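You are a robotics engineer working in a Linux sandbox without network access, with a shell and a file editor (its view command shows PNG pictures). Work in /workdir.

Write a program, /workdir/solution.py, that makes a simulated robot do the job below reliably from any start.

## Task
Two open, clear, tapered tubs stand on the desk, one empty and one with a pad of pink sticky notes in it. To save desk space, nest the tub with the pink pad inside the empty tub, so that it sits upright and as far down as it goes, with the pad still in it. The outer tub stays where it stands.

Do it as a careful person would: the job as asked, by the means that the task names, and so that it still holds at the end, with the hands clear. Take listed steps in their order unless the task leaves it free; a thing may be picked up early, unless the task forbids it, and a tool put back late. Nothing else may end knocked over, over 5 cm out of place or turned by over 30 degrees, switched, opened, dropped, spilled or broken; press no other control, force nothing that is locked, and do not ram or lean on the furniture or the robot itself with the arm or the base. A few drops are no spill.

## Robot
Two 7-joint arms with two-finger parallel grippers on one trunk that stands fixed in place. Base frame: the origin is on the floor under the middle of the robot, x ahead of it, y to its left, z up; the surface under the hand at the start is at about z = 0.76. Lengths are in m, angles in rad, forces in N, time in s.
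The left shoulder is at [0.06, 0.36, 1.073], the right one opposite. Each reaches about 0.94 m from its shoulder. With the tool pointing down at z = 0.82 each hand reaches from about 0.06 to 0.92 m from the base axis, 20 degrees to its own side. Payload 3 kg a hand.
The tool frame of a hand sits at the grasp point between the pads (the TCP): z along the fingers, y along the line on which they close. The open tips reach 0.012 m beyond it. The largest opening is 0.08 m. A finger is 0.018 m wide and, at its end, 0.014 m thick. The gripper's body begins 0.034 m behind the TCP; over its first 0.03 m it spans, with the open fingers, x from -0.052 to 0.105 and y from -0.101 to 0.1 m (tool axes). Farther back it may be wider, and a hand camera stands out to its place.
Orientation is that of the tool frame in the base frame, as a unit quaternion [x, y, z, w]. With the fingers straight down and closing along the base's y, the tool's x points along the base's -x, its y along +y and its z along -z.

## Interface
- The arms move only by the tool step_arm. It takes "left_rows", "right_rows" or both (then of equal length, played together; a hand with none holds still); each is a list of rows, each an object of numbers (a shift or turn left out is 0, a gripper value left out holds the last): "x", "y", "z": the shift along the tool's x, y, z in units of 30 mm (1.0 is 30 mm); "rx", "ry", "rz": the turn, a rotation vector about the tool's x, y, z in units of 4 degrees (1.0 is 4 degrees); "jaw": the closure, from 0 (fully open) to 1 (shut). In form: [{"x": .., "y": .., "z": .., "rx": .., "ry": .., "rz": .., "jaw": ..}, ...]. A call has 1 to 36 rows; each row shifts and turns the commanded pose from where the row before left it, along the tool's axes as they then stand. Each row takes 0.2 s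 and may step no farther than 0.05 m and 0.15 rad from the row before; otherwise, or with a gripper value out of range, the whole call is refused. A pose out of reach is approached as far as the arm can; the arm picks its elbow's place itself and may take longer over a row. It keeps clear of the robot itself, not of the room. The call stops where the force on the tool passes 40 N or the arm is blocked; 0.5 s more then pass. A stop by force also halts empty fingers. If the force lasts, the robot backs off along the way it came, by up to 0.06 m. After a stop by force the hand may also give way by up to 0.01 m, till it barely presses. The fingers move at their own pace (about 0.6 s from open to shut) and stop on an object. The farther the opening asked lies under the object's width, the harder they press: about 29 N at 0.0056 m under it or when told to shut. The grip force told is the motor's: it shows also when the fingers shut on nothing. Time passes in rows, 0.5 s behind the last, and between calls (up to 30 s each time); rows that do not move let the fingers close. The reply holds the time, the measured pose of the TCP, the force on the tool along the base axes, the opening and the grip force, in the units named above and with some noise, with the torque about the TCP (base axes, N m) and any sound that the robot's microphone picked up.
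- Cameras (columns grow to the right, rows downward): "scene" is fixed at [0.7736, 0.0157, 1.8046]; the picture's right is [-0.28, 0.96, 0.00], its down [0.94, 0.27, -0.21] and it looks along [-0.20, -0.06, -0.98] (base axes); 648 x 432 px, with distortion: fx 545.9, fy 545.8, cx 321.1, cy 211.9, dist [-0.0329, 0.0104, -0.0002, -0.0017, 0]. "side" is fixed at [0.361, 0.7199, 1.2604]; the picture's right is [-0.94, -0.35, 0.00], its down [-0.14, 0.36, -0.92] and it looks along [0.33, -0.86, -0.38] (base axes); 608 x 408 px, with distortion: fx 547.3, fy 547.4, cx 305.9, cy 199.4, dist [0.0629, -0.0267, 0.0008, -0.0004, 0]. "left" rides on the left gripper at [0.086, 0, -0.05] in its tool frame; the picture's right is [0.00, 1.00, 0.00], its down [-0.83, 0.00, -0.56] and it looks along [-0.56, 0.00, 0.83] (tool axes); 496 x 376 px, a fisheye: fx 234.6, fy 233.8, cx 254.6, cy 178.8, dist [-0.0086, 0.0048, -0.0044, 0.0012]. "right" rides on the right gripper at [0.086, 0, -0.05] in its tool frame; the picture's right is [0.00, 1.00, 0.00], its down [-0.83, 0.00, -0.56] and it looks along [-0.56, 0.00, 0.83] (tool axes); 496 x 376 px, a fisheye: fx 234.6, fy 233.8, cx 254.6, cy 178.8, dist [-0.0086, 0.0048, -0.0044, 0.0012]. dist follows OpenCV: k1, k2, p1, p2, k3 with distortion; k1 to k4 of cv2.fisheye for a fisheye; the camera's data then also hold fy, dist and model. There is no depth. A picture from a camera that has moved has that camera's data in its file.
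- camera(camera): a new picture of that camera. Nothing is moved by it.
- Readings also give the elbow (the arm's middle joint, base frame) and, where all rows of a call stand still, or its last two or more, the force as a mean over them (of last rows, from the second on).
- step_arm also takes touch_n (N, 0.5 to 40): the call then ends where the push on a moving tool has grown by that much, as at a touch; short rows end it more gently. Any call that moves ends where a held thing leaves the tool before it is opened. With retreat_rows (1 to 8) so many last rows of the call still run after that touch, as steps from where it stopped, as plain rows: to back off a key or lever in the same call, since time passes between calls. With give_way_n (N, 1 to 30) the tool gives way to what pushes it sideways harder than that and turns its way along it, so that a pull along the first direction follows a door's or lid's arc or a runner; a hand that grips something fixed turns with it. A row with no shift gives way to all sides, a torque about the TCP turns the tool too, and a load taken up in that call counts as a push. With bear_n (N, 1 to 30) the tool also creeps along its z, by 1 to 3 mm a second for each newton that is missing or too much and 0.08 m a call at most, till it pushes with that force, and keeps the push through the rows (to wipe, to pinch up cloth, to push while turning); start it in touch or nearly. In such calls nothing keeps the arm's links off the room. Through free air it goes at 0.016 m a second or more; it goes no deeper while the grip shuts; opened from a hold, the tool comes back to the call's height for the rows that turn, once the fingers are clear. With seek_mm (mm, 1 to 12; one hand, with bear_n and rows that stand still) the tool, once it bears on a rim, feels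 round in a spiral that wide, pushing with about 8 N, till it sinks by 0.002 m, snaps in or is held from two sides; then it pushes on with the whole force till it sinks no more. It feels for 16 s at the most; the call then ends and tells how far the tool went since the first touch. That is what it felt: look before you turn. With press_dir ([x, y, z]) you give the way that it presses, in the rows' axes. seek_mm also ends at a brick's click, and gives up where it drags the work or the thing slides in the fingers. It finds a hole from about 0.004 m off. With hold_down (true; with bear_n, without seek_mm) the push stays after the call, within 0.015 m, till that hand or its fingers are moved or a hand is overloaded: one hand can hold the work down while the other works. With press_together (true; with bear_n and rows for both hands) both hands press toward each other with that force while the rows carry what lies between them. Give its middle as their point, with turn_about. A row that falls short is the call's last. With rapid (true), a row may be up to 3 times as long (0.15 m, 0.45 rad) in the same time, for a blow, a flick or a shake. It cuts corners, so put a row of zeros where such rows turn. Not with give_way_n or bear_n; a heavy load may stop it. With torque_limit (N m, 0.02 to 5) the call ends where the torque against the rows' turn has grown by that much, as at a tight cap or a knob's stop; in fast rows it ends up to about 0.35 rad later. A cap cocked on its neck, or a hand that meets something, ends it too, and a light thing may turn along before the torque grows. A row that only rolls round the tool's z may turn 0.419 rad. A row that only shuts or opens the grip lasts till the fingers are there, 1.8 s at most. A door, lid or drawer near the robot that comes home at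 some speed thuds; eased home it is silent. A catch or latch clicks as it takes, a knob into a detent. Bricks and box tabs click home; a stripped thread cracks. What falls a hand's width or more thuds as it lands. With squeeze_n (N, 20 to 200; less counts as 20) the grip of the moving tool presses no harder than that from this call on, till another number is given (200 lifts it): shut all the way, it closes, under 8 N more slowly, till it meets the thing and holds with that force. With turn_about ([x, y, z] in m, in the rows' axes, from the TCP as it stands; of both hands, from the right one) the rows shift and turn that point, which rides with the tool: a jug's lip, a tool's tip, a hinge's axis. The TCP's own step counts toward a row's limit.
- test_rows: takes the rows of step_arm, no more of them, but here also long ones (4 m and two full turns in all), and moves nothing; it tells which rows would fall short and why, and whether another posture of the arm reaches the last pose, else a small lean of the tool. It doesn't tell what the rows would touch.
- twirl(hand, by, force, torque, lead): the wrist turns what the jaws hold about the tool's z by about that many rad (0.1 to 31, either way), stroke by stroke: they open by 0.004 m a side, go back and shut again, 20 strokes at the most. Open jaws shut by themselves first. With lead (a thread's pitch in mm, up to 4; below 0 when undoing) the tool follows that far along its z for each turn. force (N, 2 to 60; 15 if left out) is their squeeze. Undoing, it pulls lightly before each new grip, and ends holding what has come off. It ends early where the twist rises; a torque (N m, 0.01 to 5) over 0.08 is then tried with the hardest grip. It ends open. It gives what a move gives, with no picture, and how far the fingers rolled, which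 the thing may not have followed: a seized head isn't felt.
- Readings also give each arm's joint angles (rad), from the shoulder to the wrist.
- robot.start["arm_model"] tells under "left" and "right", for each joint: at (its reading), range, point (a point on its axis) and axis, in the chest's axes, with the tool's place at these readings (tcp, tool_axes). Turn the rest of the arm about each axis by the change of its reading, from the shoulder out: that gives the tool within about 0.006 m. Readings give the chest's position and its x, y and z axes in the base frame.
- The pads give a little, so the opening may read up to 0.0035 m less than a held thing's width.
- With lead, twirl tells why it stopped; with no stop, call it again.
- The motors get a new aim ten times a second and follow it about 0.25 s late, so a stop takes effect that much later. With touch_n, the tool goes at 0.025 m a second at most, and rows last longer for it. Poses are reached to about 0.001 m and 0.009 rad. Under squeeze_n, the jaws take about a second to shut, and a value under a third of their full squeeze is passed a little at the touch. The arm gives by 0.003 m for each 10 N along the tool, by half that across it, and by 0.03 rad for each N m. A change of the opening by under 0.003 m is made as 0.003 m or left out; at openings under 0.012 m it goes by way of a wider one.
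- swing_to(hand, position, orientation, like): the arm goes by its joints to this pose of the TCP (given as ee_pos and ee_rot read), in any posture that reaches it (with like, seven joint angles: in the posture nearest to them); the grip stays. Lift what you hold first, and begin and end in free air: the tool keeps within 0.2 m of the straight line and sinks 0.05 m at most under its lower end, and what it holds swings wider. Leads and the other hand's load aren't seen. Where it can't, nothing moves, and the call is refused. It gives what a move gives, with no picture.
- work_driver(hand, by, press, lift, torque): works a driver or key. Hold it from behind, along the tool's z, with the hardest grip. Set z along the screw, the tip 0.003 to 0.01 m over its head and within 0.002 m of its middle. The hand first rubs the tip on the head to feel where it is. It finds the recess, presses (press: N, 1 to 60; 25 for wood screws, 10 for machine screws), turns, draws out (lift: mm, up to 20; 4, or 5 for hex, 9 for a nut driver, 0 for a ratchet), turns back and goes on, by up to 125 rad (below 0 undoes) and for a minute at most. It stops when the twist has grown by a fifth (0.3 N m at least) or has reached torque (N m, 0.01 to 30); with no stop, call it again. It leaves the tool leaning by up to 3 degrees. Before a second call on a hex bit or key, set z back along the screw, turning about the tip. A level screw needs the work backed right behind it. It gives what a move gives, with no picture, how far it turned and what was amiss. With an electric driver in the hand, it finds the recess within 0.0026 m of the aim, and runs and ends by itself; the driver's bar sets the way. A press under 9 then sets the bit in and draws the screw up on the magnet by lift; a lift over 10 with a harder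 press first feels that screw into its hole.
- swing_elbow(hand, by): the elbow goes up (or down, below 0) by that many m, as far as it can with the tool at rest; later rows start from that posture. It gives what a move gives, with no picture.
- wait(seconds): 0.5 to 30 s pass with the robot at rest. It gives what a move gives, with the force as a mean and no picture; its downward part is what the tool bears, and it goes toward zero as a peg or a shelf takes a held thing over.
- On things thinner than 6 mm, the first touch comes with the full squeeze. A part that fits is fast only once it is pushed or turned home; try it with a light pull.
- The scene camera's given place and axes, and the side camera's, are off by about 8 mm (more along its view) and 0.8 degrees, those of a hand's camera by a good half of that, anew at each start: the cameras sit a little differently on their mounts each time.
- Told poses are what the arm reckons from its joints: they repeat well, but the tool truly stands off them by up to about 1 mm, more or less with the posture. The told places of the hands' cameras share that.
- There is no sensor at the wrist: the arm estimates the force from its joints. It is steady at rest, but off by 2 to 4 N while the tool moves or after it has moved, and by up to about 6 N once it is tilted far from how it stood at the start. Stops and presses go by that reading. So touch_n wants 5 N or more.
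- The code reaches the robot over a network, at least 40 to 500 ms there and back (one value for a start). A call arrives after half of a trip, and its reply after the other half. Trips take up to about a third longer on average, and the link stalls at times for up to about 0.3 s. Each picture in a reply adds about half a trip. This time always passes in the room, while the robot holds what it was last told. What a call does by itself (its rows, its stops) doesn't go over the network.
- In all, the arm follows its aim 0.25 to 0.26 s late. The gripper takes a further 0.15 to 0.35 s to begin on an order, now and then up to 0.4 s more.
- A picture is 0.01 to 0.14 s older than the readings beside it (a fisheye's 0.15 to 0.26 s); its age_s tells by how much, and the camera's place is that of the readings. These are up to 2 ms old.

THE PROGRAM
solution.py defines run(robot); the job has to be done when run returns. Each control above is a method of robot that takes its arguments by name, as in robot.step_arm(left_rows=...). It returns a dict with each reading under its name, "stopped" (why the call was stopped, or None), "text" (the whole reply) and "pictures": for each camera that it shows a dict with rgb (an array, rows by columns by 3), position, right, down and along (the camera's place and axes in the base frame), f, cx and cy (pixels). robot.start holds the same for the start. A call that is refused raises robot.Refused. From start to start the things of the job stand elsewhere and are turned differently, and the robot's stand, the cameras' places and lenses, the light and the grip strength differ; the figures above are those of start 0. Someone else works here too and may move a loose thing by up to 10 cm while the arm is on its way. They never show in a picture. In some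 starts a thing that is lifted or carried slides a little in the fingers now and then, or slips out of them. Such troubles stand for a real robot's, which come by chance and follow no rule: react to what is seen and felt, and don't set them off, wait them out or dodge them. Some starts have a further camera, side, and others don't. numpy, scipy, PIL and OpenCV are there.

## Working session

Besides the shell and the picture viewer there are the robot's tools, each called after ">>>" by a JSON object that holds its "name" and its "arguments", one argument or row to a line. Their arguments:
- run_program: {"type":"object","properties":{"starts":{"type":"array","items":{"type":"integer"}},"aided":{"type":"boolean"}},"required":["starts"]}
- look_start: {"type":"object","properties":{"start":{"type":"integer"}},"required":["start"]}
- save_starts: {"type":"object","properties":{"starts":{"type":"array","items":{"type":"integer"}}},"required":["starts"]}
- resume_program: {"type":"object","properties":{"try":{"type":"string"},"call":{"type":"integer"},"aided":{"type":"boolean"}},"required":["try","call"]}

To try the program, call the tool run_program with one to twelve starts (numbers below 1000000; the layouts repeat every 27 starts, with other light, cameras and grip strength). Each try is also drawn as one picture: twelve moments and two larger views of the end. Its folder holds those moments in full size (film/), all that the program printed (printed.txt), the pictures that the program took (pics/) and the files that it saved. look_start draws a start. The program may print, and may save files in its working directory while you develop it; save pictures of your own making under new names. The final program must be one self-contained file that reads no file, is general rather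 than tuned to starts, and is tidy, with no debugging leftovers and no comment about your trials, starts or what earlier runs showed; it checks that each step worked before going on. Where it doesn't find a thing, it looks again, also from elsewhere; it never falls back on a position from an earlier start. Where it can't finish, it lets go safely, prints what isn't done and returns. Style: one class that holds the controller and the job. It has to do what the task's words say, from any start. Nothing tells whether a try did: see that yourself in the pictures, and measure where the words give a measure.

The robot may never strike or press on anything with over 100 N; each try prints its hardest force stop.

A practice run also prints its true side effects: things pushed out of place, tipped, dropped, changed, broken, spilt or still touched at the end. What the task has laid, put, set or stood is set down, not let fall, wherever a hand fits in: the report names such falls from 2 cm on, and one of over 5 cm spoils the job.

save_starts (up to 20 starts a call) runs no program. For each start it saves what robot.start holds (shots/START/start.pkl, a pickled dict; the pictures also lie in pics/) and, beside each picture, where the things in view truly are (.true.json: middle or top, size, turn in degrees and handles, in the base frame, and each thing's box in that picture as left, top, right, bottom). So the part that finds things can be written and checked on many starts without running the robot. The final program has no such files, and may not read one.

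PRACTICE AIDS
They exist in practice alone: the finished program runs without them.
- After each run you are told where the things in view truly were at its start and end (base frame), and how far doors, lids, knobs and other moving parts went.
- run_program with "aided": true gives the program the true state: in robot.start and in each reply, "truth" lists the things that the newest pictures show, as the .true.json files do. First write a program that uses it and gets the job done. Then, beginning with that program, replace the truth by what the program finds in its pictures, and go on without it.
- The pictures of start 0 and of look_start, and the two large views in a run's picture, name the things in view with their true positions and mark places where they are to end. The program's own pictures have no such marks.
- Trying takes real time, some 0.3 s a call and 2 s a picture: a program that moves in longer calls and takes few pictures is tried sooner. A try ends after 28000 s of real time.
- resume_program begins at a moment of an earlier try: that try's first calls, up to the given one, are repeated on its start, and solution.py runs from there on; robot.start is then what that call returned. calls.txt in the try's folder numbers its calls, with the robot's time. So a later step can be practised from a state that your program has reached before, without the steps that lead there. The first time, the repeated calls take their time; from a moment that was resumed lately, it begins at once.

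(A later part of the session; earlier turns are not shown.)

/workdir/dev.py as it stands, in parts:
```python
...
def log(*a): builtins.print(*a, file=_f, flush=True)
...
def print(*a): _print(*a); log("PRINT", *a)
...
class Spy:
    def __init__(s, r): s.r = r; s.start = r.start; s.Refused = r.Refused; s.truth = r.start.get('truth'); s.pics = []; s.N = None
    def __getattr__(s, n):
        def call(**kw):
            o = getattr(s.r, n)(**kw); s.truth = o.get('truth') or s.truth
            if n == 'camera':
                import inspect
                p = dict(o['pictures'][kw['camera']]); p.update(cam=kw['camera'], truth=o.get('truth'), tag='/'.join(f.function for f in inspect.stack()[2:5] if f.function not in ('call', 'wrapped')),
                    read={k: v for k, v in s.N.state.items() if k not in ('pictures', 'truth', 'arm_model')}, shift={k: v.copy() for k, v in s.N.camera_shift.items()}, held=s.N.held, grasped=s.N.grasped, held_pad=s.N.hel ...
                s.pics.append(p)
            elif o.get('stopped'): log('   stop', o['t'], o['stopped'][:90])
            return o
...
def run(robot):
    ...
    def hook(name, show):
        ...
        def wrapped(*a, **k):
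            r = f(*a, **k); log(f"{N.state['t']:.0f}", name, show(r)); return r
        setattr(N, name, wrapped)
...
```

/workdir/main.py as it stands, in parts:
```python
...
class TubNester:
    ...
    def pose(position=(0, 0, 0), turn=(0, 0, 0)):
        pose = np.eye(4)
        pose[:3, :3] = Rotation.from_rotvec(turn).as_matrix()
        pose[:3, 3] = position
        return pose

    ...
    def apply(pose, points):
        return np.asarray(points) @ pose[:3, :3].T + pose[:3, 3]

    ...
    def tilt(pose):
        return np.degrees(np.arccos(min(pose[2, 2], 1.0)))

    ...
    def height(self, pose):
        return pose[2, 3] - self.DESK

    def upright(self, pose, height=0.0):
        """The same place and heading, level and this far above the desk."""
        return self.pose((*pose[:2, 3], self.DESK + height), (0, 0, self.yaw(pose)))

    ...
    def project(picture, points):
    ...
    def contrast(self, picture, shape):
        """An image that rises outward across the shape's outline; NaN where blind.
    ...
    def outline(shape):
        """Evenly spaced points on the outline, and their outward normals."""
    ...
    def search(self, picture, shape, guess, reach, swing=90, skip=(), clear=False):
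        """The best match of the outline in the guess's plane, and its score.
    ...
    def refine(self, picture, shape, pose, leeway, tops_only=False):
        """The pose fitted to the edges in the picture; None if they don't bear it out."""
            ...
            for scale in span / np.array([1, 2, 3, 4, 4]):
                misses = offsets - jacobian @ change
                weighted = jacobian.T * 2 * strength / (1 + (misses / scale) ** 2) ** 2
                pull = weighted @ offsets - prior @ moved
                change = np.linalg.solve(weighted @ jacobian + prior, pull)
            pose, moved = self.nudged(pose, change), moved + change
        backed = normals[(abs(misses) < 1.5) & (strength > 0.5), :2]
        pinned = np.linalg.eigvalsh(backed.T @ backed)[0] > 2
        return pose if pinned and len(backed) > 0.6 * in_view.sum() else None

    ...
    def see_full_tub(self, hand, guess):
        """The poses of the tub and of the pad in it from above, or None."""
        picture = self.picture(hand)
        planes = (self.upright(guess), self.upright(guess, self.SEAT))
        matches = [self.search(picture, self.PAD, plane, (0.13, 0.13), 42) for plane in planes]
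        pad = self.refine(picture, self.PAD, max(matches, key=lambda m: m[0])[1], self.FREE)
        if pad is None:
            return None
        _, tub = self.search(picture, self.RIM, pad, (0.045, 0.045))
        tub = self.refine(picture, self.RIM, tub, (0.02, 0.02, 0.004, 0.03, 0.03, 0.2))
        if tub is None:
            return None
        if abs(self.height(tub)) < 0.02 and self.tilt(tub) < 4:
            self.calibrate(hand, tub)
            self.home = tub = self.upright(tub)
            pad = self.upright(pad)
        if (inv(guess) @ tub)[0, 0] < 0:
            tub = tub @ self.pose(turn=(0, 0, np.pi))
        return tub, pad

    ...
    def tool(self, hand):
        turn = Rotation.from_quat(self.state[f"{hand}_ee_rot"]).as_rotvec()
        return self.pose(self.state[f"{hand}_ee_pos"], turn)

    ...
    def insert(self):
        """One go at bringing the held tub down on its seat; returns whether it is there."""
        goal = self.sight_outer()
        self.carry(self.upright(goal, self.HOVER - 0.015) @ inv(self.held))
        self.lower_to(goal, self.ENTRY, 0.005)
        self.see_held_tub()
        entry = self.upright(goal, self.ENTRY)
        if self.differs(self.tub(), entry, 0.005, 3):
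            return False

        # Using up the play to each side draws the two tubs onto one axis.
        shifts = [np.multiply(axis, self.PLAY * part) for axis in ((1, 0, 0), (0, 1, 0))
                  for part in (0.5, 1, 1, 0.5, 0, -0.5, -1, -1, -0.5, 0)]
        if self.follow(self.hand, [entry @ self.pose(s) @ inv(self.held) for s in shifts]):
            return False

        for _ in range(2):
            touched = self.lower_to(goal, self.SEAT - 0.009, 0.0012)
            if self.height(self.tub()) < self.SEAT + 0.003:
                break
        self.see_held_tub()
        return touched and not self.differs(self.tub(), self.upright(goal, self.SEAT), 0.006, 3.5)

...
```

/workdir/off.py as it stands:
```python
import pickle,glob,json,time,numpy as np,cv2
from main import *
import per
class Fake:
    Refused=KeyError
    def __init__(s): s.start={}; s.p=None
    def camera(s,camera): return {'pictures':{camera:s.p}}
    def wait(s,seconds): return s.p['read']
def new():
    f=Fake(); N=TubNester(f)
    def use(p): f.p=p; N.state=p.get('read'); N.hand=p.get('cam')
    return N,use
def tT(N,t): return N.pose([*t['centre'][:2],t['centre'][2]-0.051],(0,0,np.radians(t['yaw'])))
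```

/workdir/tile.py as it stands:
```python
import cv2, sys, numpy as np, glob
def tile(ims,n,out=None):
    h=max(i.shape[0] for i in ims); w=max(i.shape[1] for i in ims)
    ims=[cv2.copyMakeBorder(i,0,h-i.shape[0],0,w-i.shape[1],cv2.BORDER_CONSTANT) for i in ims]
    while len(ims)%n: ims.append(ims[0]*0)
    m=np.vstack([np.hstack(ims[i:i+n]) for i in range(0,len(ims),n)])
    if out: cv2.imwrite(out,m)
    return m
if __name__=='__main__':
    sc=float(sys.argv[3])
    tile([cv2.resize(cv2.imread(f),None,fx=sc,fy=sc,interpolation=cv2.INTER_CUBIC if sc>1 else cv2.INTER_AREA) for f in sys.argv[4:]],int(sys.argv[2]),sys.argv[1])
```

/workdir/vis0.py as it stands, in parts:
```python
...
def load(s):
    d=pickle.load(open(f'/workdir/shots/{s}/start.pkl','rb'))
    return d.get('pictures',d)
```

```bash
cd /workdir && cat > t9.py <<'E'
from off import *
from tile import tile
def draw(N,pic,shape,pose,im,col,s=2):
    g,n=N.outline(shape)
    for lv in ('top','bottom'):
        px=N.project(pic,N.apply(pose,g+(0,0,shape[lv])))
        for q in px: cv2.circle(im,(int(q[0]*s+s/2),int(q[1]*s+s/2)),1,col,-1)
if __name__=='__main__':
    P=pickle.load(open('runs/013_start3/log.pkl','rb'))
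    ims=[]
    for i in (12,14):
        p=P[i]; N,use=new(); use(p); N.desk_tone={p['cam']:0.5}
        pic=dict(p); pic['position']=p['position']+N.tool(p['cam'])[:3,:3]@p['shift'][p['cam']]
        t=max([t for t in p['truth'] if t['name']=='storage box'],key=lambda t:t['centre'][2]); guess=tT(N,t)
        planes = (N.upright(guess), N.upright(guess, N.SEAT))
        matches = [N.search(pic, N.PAD, plane, (0.13, 0.13), 42) for plane in planes]
        print([m[0] for m in matches], p['shift'])
        pad = N.refine(pic, N.PAD, max(matches, key=lambda m: m[0])[1], N.FREE)
        print(None if pad is None else (N.height(pad),N.tilt(pad)))
        im=cv2.resize(cv2.cvtColor(p['rgb'],cv2.COLOR_RGB2BGR),None,fx=2,fy=2,interpolation=cv2.INTER_CUBIC)
        if pad is not None:
            draw(N,pic,N.PAD,pad,im,(0,255,0))
            sc, tub = N.search(pic, N.RIM, pad, (0.045, 0.045)); print(sc)
            draw(N,pic,N.RIM,tub,im,(255,0,0))
            tub = N.refine(pic, N.RIM, tub, (0.02, 0.02, 0.004, 0.03, 0.03, 0.2)); print(tub)
        ims.append(im)
    tile(ims,2,'v.png')
E
python t9.py
```

```text
[np.float32(0.38666195), np.float32(0.73426104)] {'left': array([ 2.25519151e-06, -2.25519151e-09, -1.12759575e-03]), 'right': array([-9.18566654e-06,  3.72377736e-04, -1.59787925e-03])}
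(np.float64(0.0622467062770492), np.float64(0.967473967118545))
0.36940068
None
[np.float32(0.39091676), np.float32(0.74930084)] {'left': array([ 2.25519151e-06, -2.25519151e-09, -1.12759575e-03]), 'right': array([-9.18566654e-06,  3.72377736e-04, -1.59787925e-03])}
(np.float64(0.06011396215536091), np.float64(6.22587647504863))
0.3863086
None
```

View /workdir/v.png

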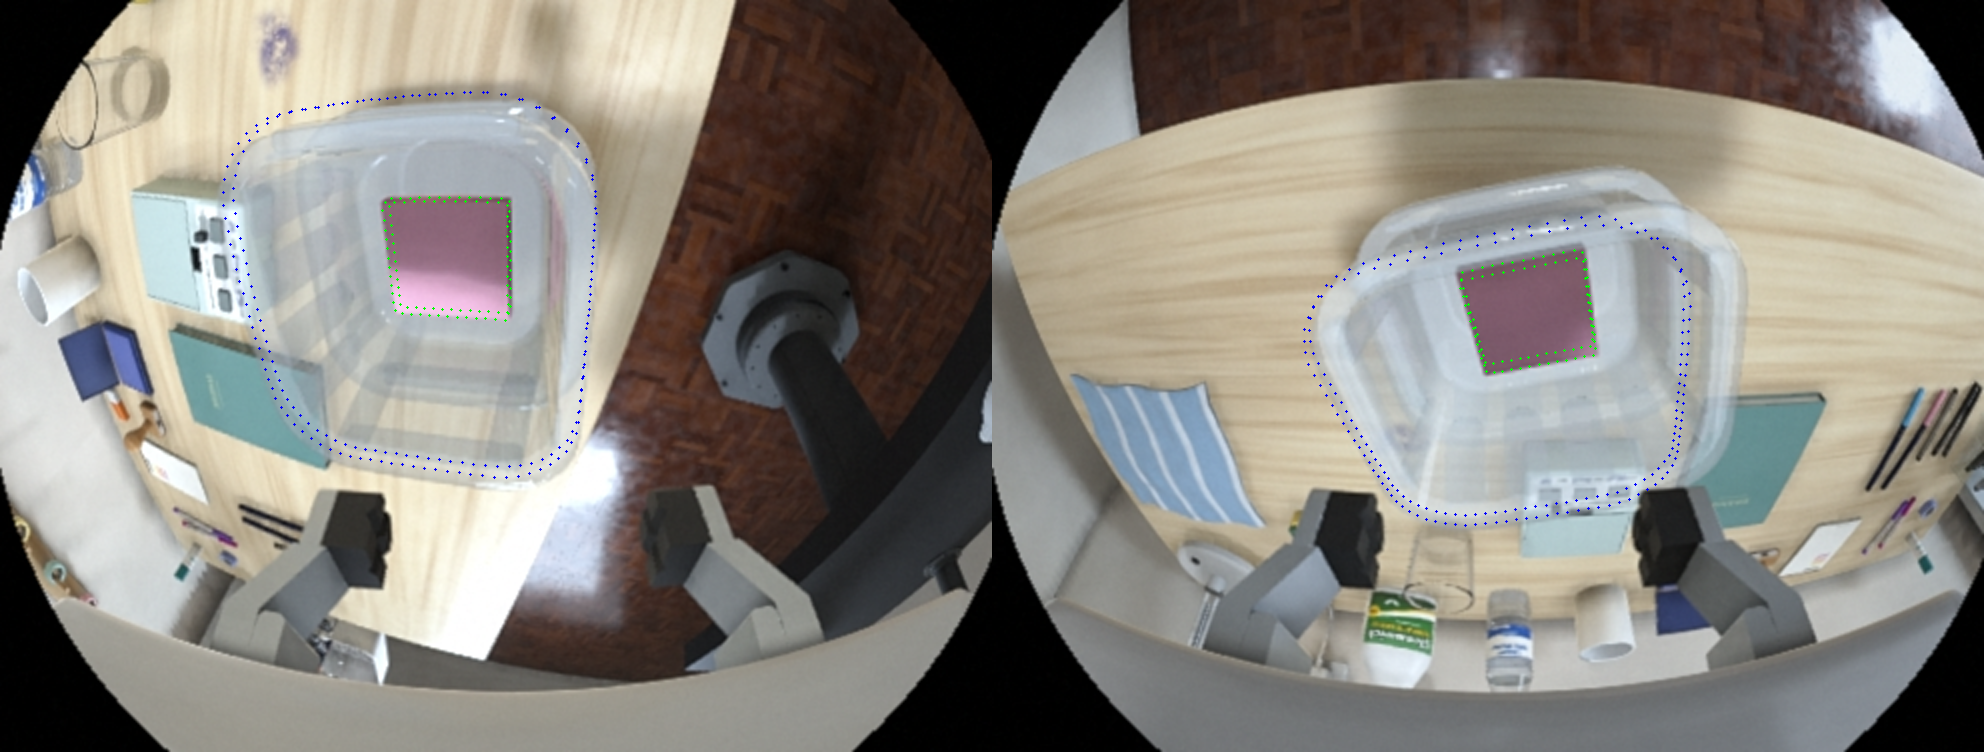

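```bash
cd /workdir && cat > t10.py <<'E'
from off import *
import sys
for run in ('013_start3','013_start0'):
    P=pickle.load(open(f'runs/{run}/log.pkl','rb'))
    print(run)
    for i,p in enumerate(P):
        if p['cam'] not in('left','right'): continue
        pads=[t for t in p['truth'] if 'sticky' in t['name'] or 'note' in t['name']]
        if i==1: print([ (t['name'],t['centre'],t['size']) for t in p['truth'] if 'stor' in t['name'] or 'not' in t['name']]); print({k:v for k,v in p.items() if k in('f','fy','cx','cy','dist')})
        N,use=new(); use(p)
        tubs=[t for t in p['truth'] if t['name']=='storage box']
        pads=[t for t in pads if any(norm(np.subtract(t['centre'][:2],u['centre'][:2]))<0.06 for u in tubs)]
        if not pads: continue
        t=pads[0]
        T=N.pose([*t['centre'][:2],t['centre'][2]-0.009],(0,0,np.radians(t['yaw'])))
        sc,g=N.search(p,N.PAD,T,(0.03,0.03),42)
        out=f"{i} {p['cam']} {p['tag'][:22]:22s} camh {(p['position'][2]-t['centre'][2]-0.005)*1e3:.0f} sc {sc:.2f}"
        for lee,tops in ((N.FREE,False),((.02,.02,.02,.002,.002,.2),False),((.02,.02,.02,.002,.002,.2),True)):
            r=N.refine(p,N.PAD,g,lee,tops)
            out+=' | None' if r is None else f" | {np.round((r[:3,3]-T[:3,3])*1e3,1)} t{N.tilt(r):.1f}"
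        print(out)
E
python t10.py
```

```text
013_start3
[('storage box', [0.75, 0.1, 0.811], [0.191, 0.171, 0.102]), ('storage box', [0.74, -0.338, 0.811], [0.191, 0.171, 0.102]), ('sticky notes', [0.75, 0.1, 0.769], [0.076, 0.076, 0.01])]
{'f': 234.6, 'cx': 254.6, 'cy': 178.8, 'fy': 233.8, 'dist': array([-0.0086,  0.0048, -0.0044,  0.0012])}
1 left see_full_tub/find      camh 317 sc 0.72 | [-0.9 -9.5  1.5] t2.5 | [-0.1 -9.5 -0.1] t0.0 | [-1.3 -9.3  1.8] t0.0
4 right see_full_tub/pick_up   camh 251 sc 0.73 | [ 0.4  1.  -3.5] t1.8 | [ 0.4  1.3 -3.9] t0.0 | [-0.7 -0.8 -1. ] t0.0
5 right pick_up/transfer/nest  camh 161 sc 0.73 | [ 0.6  1.7 -5. ] t0.7 | [ 0.4  1.5 -4.6] t0.0 | [-1.5 -0.7 -1.9] t0.0
6 right pick_up/transfer/nest  camh 114 sc 0.70 | [ 0.8  1.9 -4.4] t0.2 | [ 0.8  1.9 -4.4] t0.0 | [-1.3 -0.4 -2.2] t0.0
7 right pick_up/transfer/nest  camh 114 sc 0.71 | [ 1.3  2.  -4.7] t0.1 | [ 1.3  2.  -4.8] t0.0 | [-1.1 -0.7 -2.3] t0.0
8 right see_held_tub/pick_up   camh 116 sc 0.71 | [ 0.4  2.1 -5.5] t0.5 | [ 0.6  2.4 -5.8] t0.0 | [-2.2 -0.7 -2.9] t0.0
9 right see_held_tub/sight_out camh 114 sc 0.71 | [ 1.5  3.4 -6.7] t1.8 | [ 1.1  2.7 -5.8] t0.0 | [-1.9 -0.7 -2.7] t0.0
10 right see_held_tub/insert    camh 117 sc 0.71 | [ 1.8  2.6 -7.2] t0.5 | [ 1.9  2.9 -7.7] t0.0 | [-1.2 -2.4 -3.1] t0.0
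11 right see_held_tub/insert    camh 117 sc 0.71 | [ 1.3  3.  -6.5] t0.3 | [ 1.4  3.2 -6.7] t0.0 | [-1.5 -1.5 -2.7] t0.0
12 right see_full_tub/transfer  camh 246 sc 0.74 | [ 1.   3.2 -9.3] t1.0 | [ 0.9  2.9 -8.7] t0.0 | [-1.5 -1.6 -1.8] t0.0
14 right see_full_tub/find      camh 246 sc 0.73 | [  6.8   1.7 -11.5] t6.2 | [  8.7   2.3 -10.8] t0.0 | [  4.4   1.5 -10.6] t0.0
17 left views/find/nest        camh 247 sc 0.42 | [  6.3 -25.   -9. ] t3.3 | [  8.6 -31.5 -11.2] t0.0 | [-2.7 -6.3 -1.4] t0.0
18 right views/find/nest        camh 249 sc 0.46 | [ 16.6 -14.  -15.3] t0.9 | [ 16.9 -14.  -15.8] t0.0 | [ 4.  -0.9 -3.6] t0.0
19 right views/find/nest        camh 246 sc 0.42 | [16.3  3.8 -3.8] t25.5 | None | [ 0.6  0.8 -3.4] t0.0
013_start0
[('storage box', [0.75, 0.2, 0.811], [0.191, 0.171, 0.102]), ('storage box', [0.697, -0.165, 0.811], [0.191, 0.171, 0.102]), ('sticky notes', [0.75, 0.2, 0.769], [0.076, 0.076, 0.01])]
{'f': 234.6, 'cx': 254.6, 'cy': 178.8, 'fy': 233.8, 'dist': array([-0.0086,  0.0048, -0.0044,  0.0012])}
1 left see_full_tub/find      camh 317 sc 0.69 | [-4.2  0.4 13.1] t2.5 | [-3.2  0.5 11.3] t0.0 | [-4.7  0.4 13.4] t0.0
4 left see_full_tub/pick_up   camh 253 sc 0.66 | [ 0.8  4.8 10.1] t0.3 | [ 0.8  4.8 10. ] t0.0 | [ 5.6 -0.9  0.3] t0.0
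5 left pick_up/transfer/nest  camh 161 sc 0.50 | [-0.   3.2 10.1] t0.6 | [-0.1  3.3 10.2] t0.0 | [ 7.4 -5.3  0.1] t0.0
6 left pick_up/transfer/nest  camh 117 sc 0.46 | [  7.8 -12.8   0.1] t8.0 | [2.4 0.9 7.7] t0.0 | [ 13.8 -13.3  -3.6] t0.0
7 left pick_up/transfer/nest  camh 117 sc 0.45 | [  7.9 -17.6  -0.2] t12.9 | [2.9 1.  8. ] t0.0 | [ 14.  -13.   -3.1] t0.0
8 left see_held_tub/pick_up   camh 117 sc 0.45 | [ 1.9 -1.5  6.3] t2.0 | [0.3 2.2 8.5] t0.0 | [ 12.7 -11.6  -3.1] t0.0
9 left see_held_tub/sight_out camh 116 sc 0.43 | None | None | [  1.7 -18.7  -3.5] t0.0
10 left see_held_tub/insert    camh 116 sc 0.43 | None | None | [  0.6 -18.8  -3.5] t0.0
11 left see_held_tub/insert    camh 115 sc 0.44 | None | None | [  0.9 -18.8  -3.8] t0.0
12 left see_full_tub/transfer  camh 249 sc 0.65 | [3.1 0.9 8.2] t0.1 | [3.1 1.  8.3] t0.0 | [ 2.2 -5.8 -0.6] t0.0
```

```bash
cd /workdir && cat > t11.py <<'E'
from off import *
from tile import tile
ims=[]
for run,idx in (('013_start3',(6,10,12)),('013_start0',(6,10,12))):
    P=pickle.load(open(f'runs/{run}/log.pkl','rb'))
    for i in idx:
        p=P[i]; N,use=new(); use(p)
        t=[t for t in p['truth'] if t['name']=='sticky notes'][0]
        c=N.project(p,np.array(t['centre'])); h=85 if i!=12 else 42
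        x0,y0=int(c[0])-h,max(int(c[1])-h,0)
        crop=cv2.cvtColor(p['rgb'],cv2.COLOR_RGB2BGR)[y0:y0+2*h,x0:x0+2*h]
        con=np.nan_to_num(N.contrast(p,N.PAD))[y0:y0+2*h,x0:x0+2*h]
        con=cv2.cvtColor(np.clip((con+0.45)*400,0,255).astype(np.uint8),cv2.COLOR_GRAY2BGR)
        ims+=[cv2.resize(crop,(420,420),interpolation=cv2.INTER_CUBIC),cv2.resize(con,(420,420),interpolation=cv2.INTER_CUBIC)]
tile(ims,4,'v.png')
E
python t11.py
```

```text
(no output)
```

View /workdir/v.png

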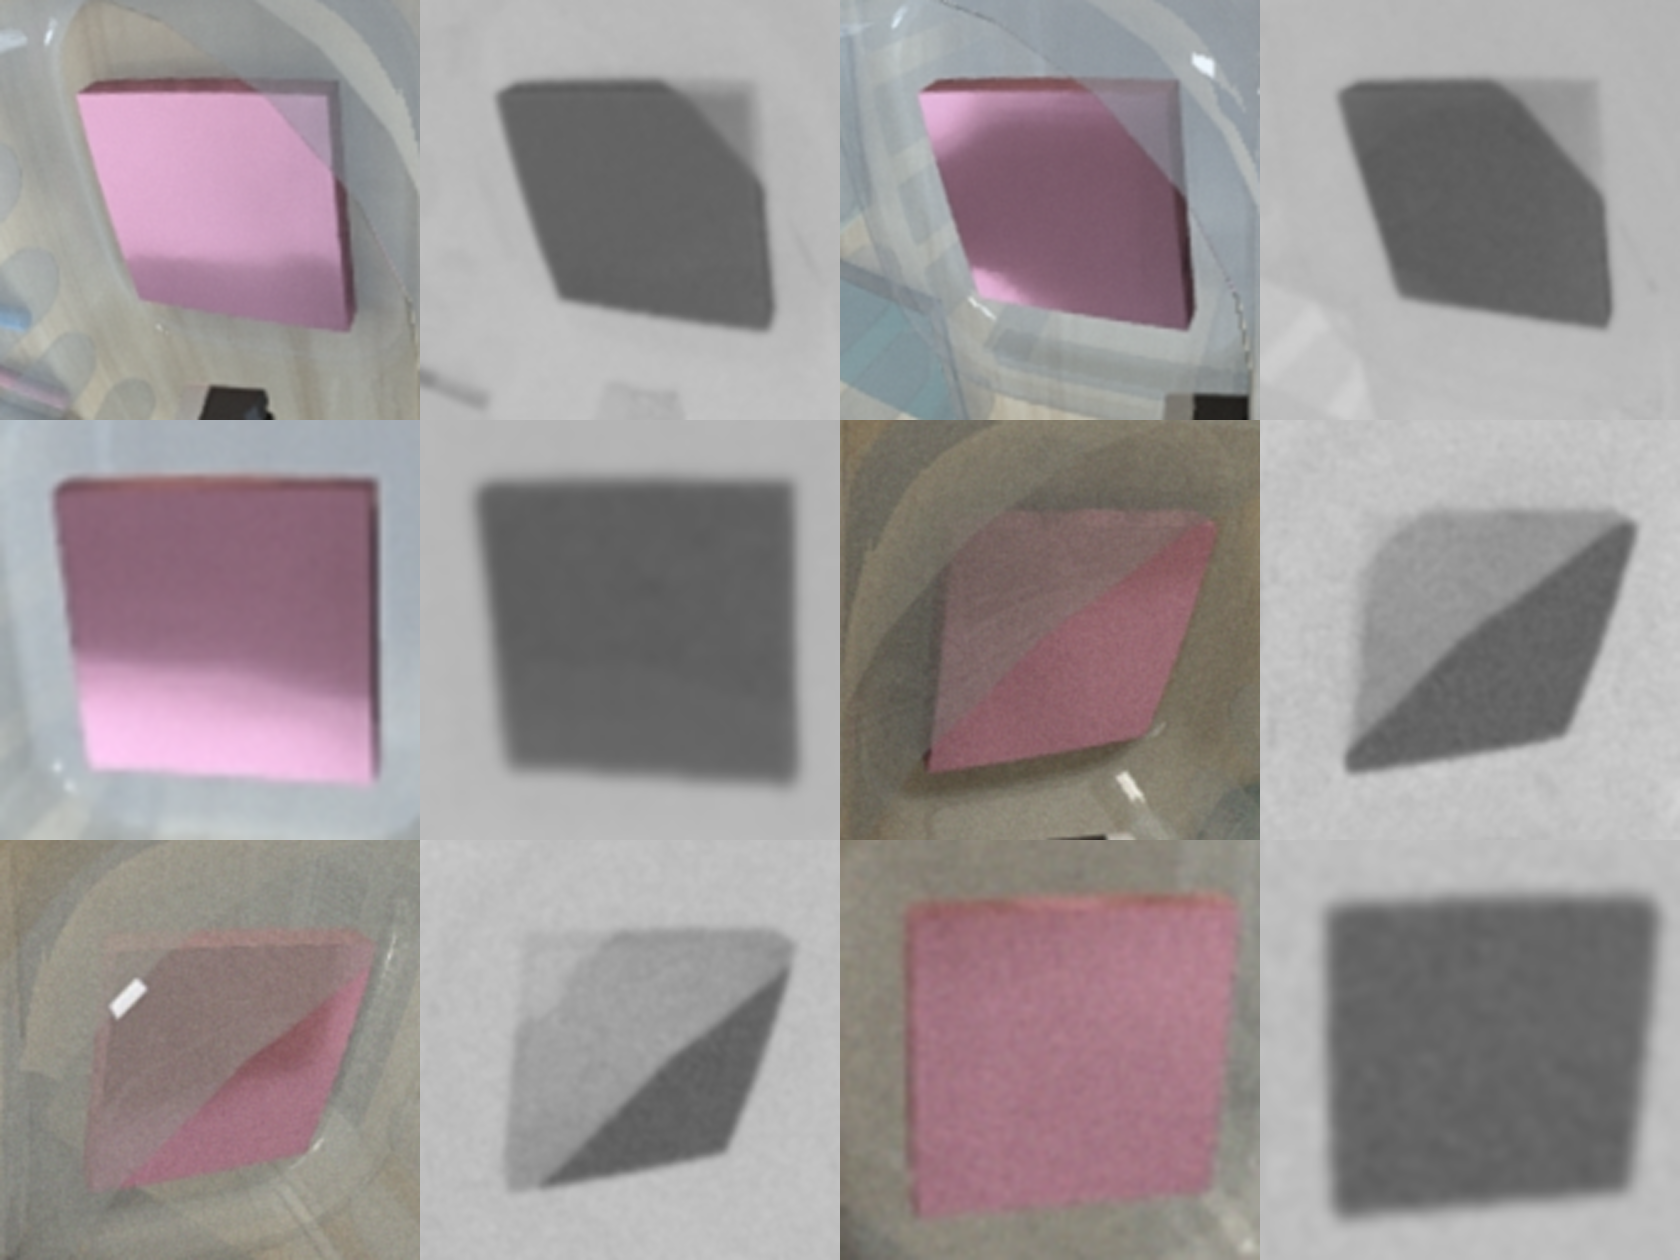

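```bash
cd /workdir && cat t7.py; ls runs; python - <<'E'
import pickle
P=pickle.load(open('/workdir/runs/011_start34/log.pkl','rb'))
print([(p['tag'],p['cam']) for p in P])
E
```

```text
from off import *
np.set_printoptions(precision=1,suppress=True,linewidth=170)
def f(v): return '['+' '.join(f'{x:5.1f}' for x in v)+']'
for name,L in per.runs('01[01]*'):
    N,use=new(); G={p['tag']:p for p in L if p['cam']in('left','right')}
    def err(T,t):
        C=N.tool(N.hand); ax=C[:3,0].copy(); ax[2]=0; ax/=norm(ax); ax=np.array([ax,np.cross([0,0,-1],ax),[0,0,1]])
        return f(np.r_[ax@(N.apply(T,[0,0,0.051])-t['centre'])*1e3,np.degrees(N.wrap(2*(N.yaw(T)-np.radians(t['yaw'])))/2),N.tilt(T)-t['tilt']])
    p=G['pre']; use(p); h=p['cam']; O,A=per.tubs_of(p)
    tub,pad=N.see_full_tub(h,N.pose((0.015,-0.01,0))@tT(N,A)); print(name,'A',err(tub,A),'shift',N.camera_shift[h]*1e3,end=' ')
    use(G['preO']); s0=N.camera_shift[h].copy(); o=N.see_empty_tub(h,tT(N,per.tubs_of(G['preO'])[0])); print('O',err(o,per.tubs_of(G['preO'])[0]),round(norm(N.camera_shift[h]-s0)*1e3,1)); N.camera_shift[h]=s0
    R={}
    for t in('pre2','open','shut'):
        use(G[t]); R[t]=N.see_pad(N.picture(h),pad,N.FLAT); print('  ',t,(R[t][:2,3]-pad[:2,3])*1e3,end='')
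    print()
    tool=N.tool(h); N.held=N.grasped=inv(tool)@N.pose(R['shut'][:3,3]-R['open'][:3,3])@tub; N.held_pad=inv(tool)@R['shut']
    for t in('lift1','lift2','mid','peek','over','half','down'):
        if t not in G or (name=='010_start12' and t=='lift2'): continue
        use(G[t]); pic=N.see_held_tub(); I=per.tubs_of(G[t])[-1]
        print('  ',t.ljust(5),err(N.tub(),I),I['tilt'],end='')
        if t=='peek':
            N.hide_held_tub(pic); O=per.tubs_of(G[t])[0]; sc,seen=N.search(pic,N.RIM,tT(N,O),(0.11,0.11),swing=30); seen=N.refine(pic,N.RIM,seen,N.FLAT); print('   O',round(sc,2),seen is not None and err(seen,O),end='')
            im=cv2.cvtColor(pic['rgb'],cv2.COLOR_RGB2BGR); im[pic['hidden']]//=2; cv2.imwrite(f'v/pk{name[-2:]}.png',im)
        print()
    for t in('after','after2'):
        if t in G and G[t]['cam']==h:
            use(G[t]); I=per.tubs_of(G[t])[-1]; r=N.see_full_tub(h,tT(N,I)); print('  ',t,r is not None and err(r[0],I),I['tilt'],r is not None and (round(N.height(r[0]),4),round(N.height(r[1]),4),round(N.tilt(r[1]),1)))
003_start9
004_start6
005_start9
006_start0
006_start3
007_start18
008_start16
009_start1
009_start12
009_start13
009_start14
009_start17
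009_start2
009_start21
009_start22
009_start24
009_start28
009_start33
009_start8
010_start12
010_start13
010_start24
010_start28
010_start33
011_start1
011_start2
011_start34
011_start8
012_start16
013_start0
013_start3
[('viewA', 'left'), ('viewO', 'right'), ('preO', 'right'), ('preO2', 'right'), ('pre', 'right'), ('clear', 'scene'), ('pre2', 'right'), ('open', 'right'), ('shut', 'right'), ('lift1', 'right'), ('lift2', 'right'), ('mid', 'right'), ('peek', 'right'), ('over', 'right'), ('over', 'scene'), ('half', 'right'), ('down', 'right'), ('after', 'right'), ('after2', 'right'), ('after', 'scene')]
```

```bash
cd /workdir && cp main.py main_v1.py && python - <<'E'
s=open('main.py').read()
def rep(a,b):
    global s
    assert s.count(a)==1,(s.count(a),a)
    s=s.replace(a,b)
rep('''        _, tub = self.search(picture, self.RIM, pad, (0.045, 0.045))
        tub = self.refine(picture, self.RIM, tub, (0.02, 0.02, 0.004, 0.03, 0.03, 0.2))
''','''        level = self.upright(pad, 0 if self.height(pad) < self.SEAT / 2 else self.SEAT)
        matches = [self.search(picture, self.RIM, plane, (0.045, 0.045)) for plane in (pad, level)]
        tub = max(matches, key=lambda m: m[0])[1]
        tub = self.refine(picture, self.RIM, tub, (0.02, 0.02, 0.01, 0.04, 0.04, 0.2))
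''')
rep('''        return pose if pinned and len(backed) > 0.6 * in_view.sum() else None''','''        self.last = (len(backed), in_view.sum(), np.linalg.eigvalsh(backed.T @ backed)[0])
        return pose if pinned and len(backed) > 0.5 * in_view.sum() else None''')
rep('self.SEAT - 0.009, 0.0012','self.SEAT - 0.015, 0.0012')
rep('self.upright(goal, self.SEAT), 0.006, 3.5)','self.upright(goal, self.SEAT), 0.009, 3.5)')
open('main.py','w').write(s)
d=open('dev.py').read()
d=d.replace("held_pad=s.N.held_pad)","held_pad=s.N.held_pad, outer=s.N.outer, home=s.N.home, tone=dict(s.N.desk_tone), args=s.args)")
d=d.replace("s.N = None","s.N = None; s.args = None")
d=d.replace("r = f(*a, **k); log(","spy.args = (name, a); r = f(*a, **k); log(")
open('dev.py','w').write(d)
E
cat main.py dev.py > solution.py
```

```text
(no output)
```

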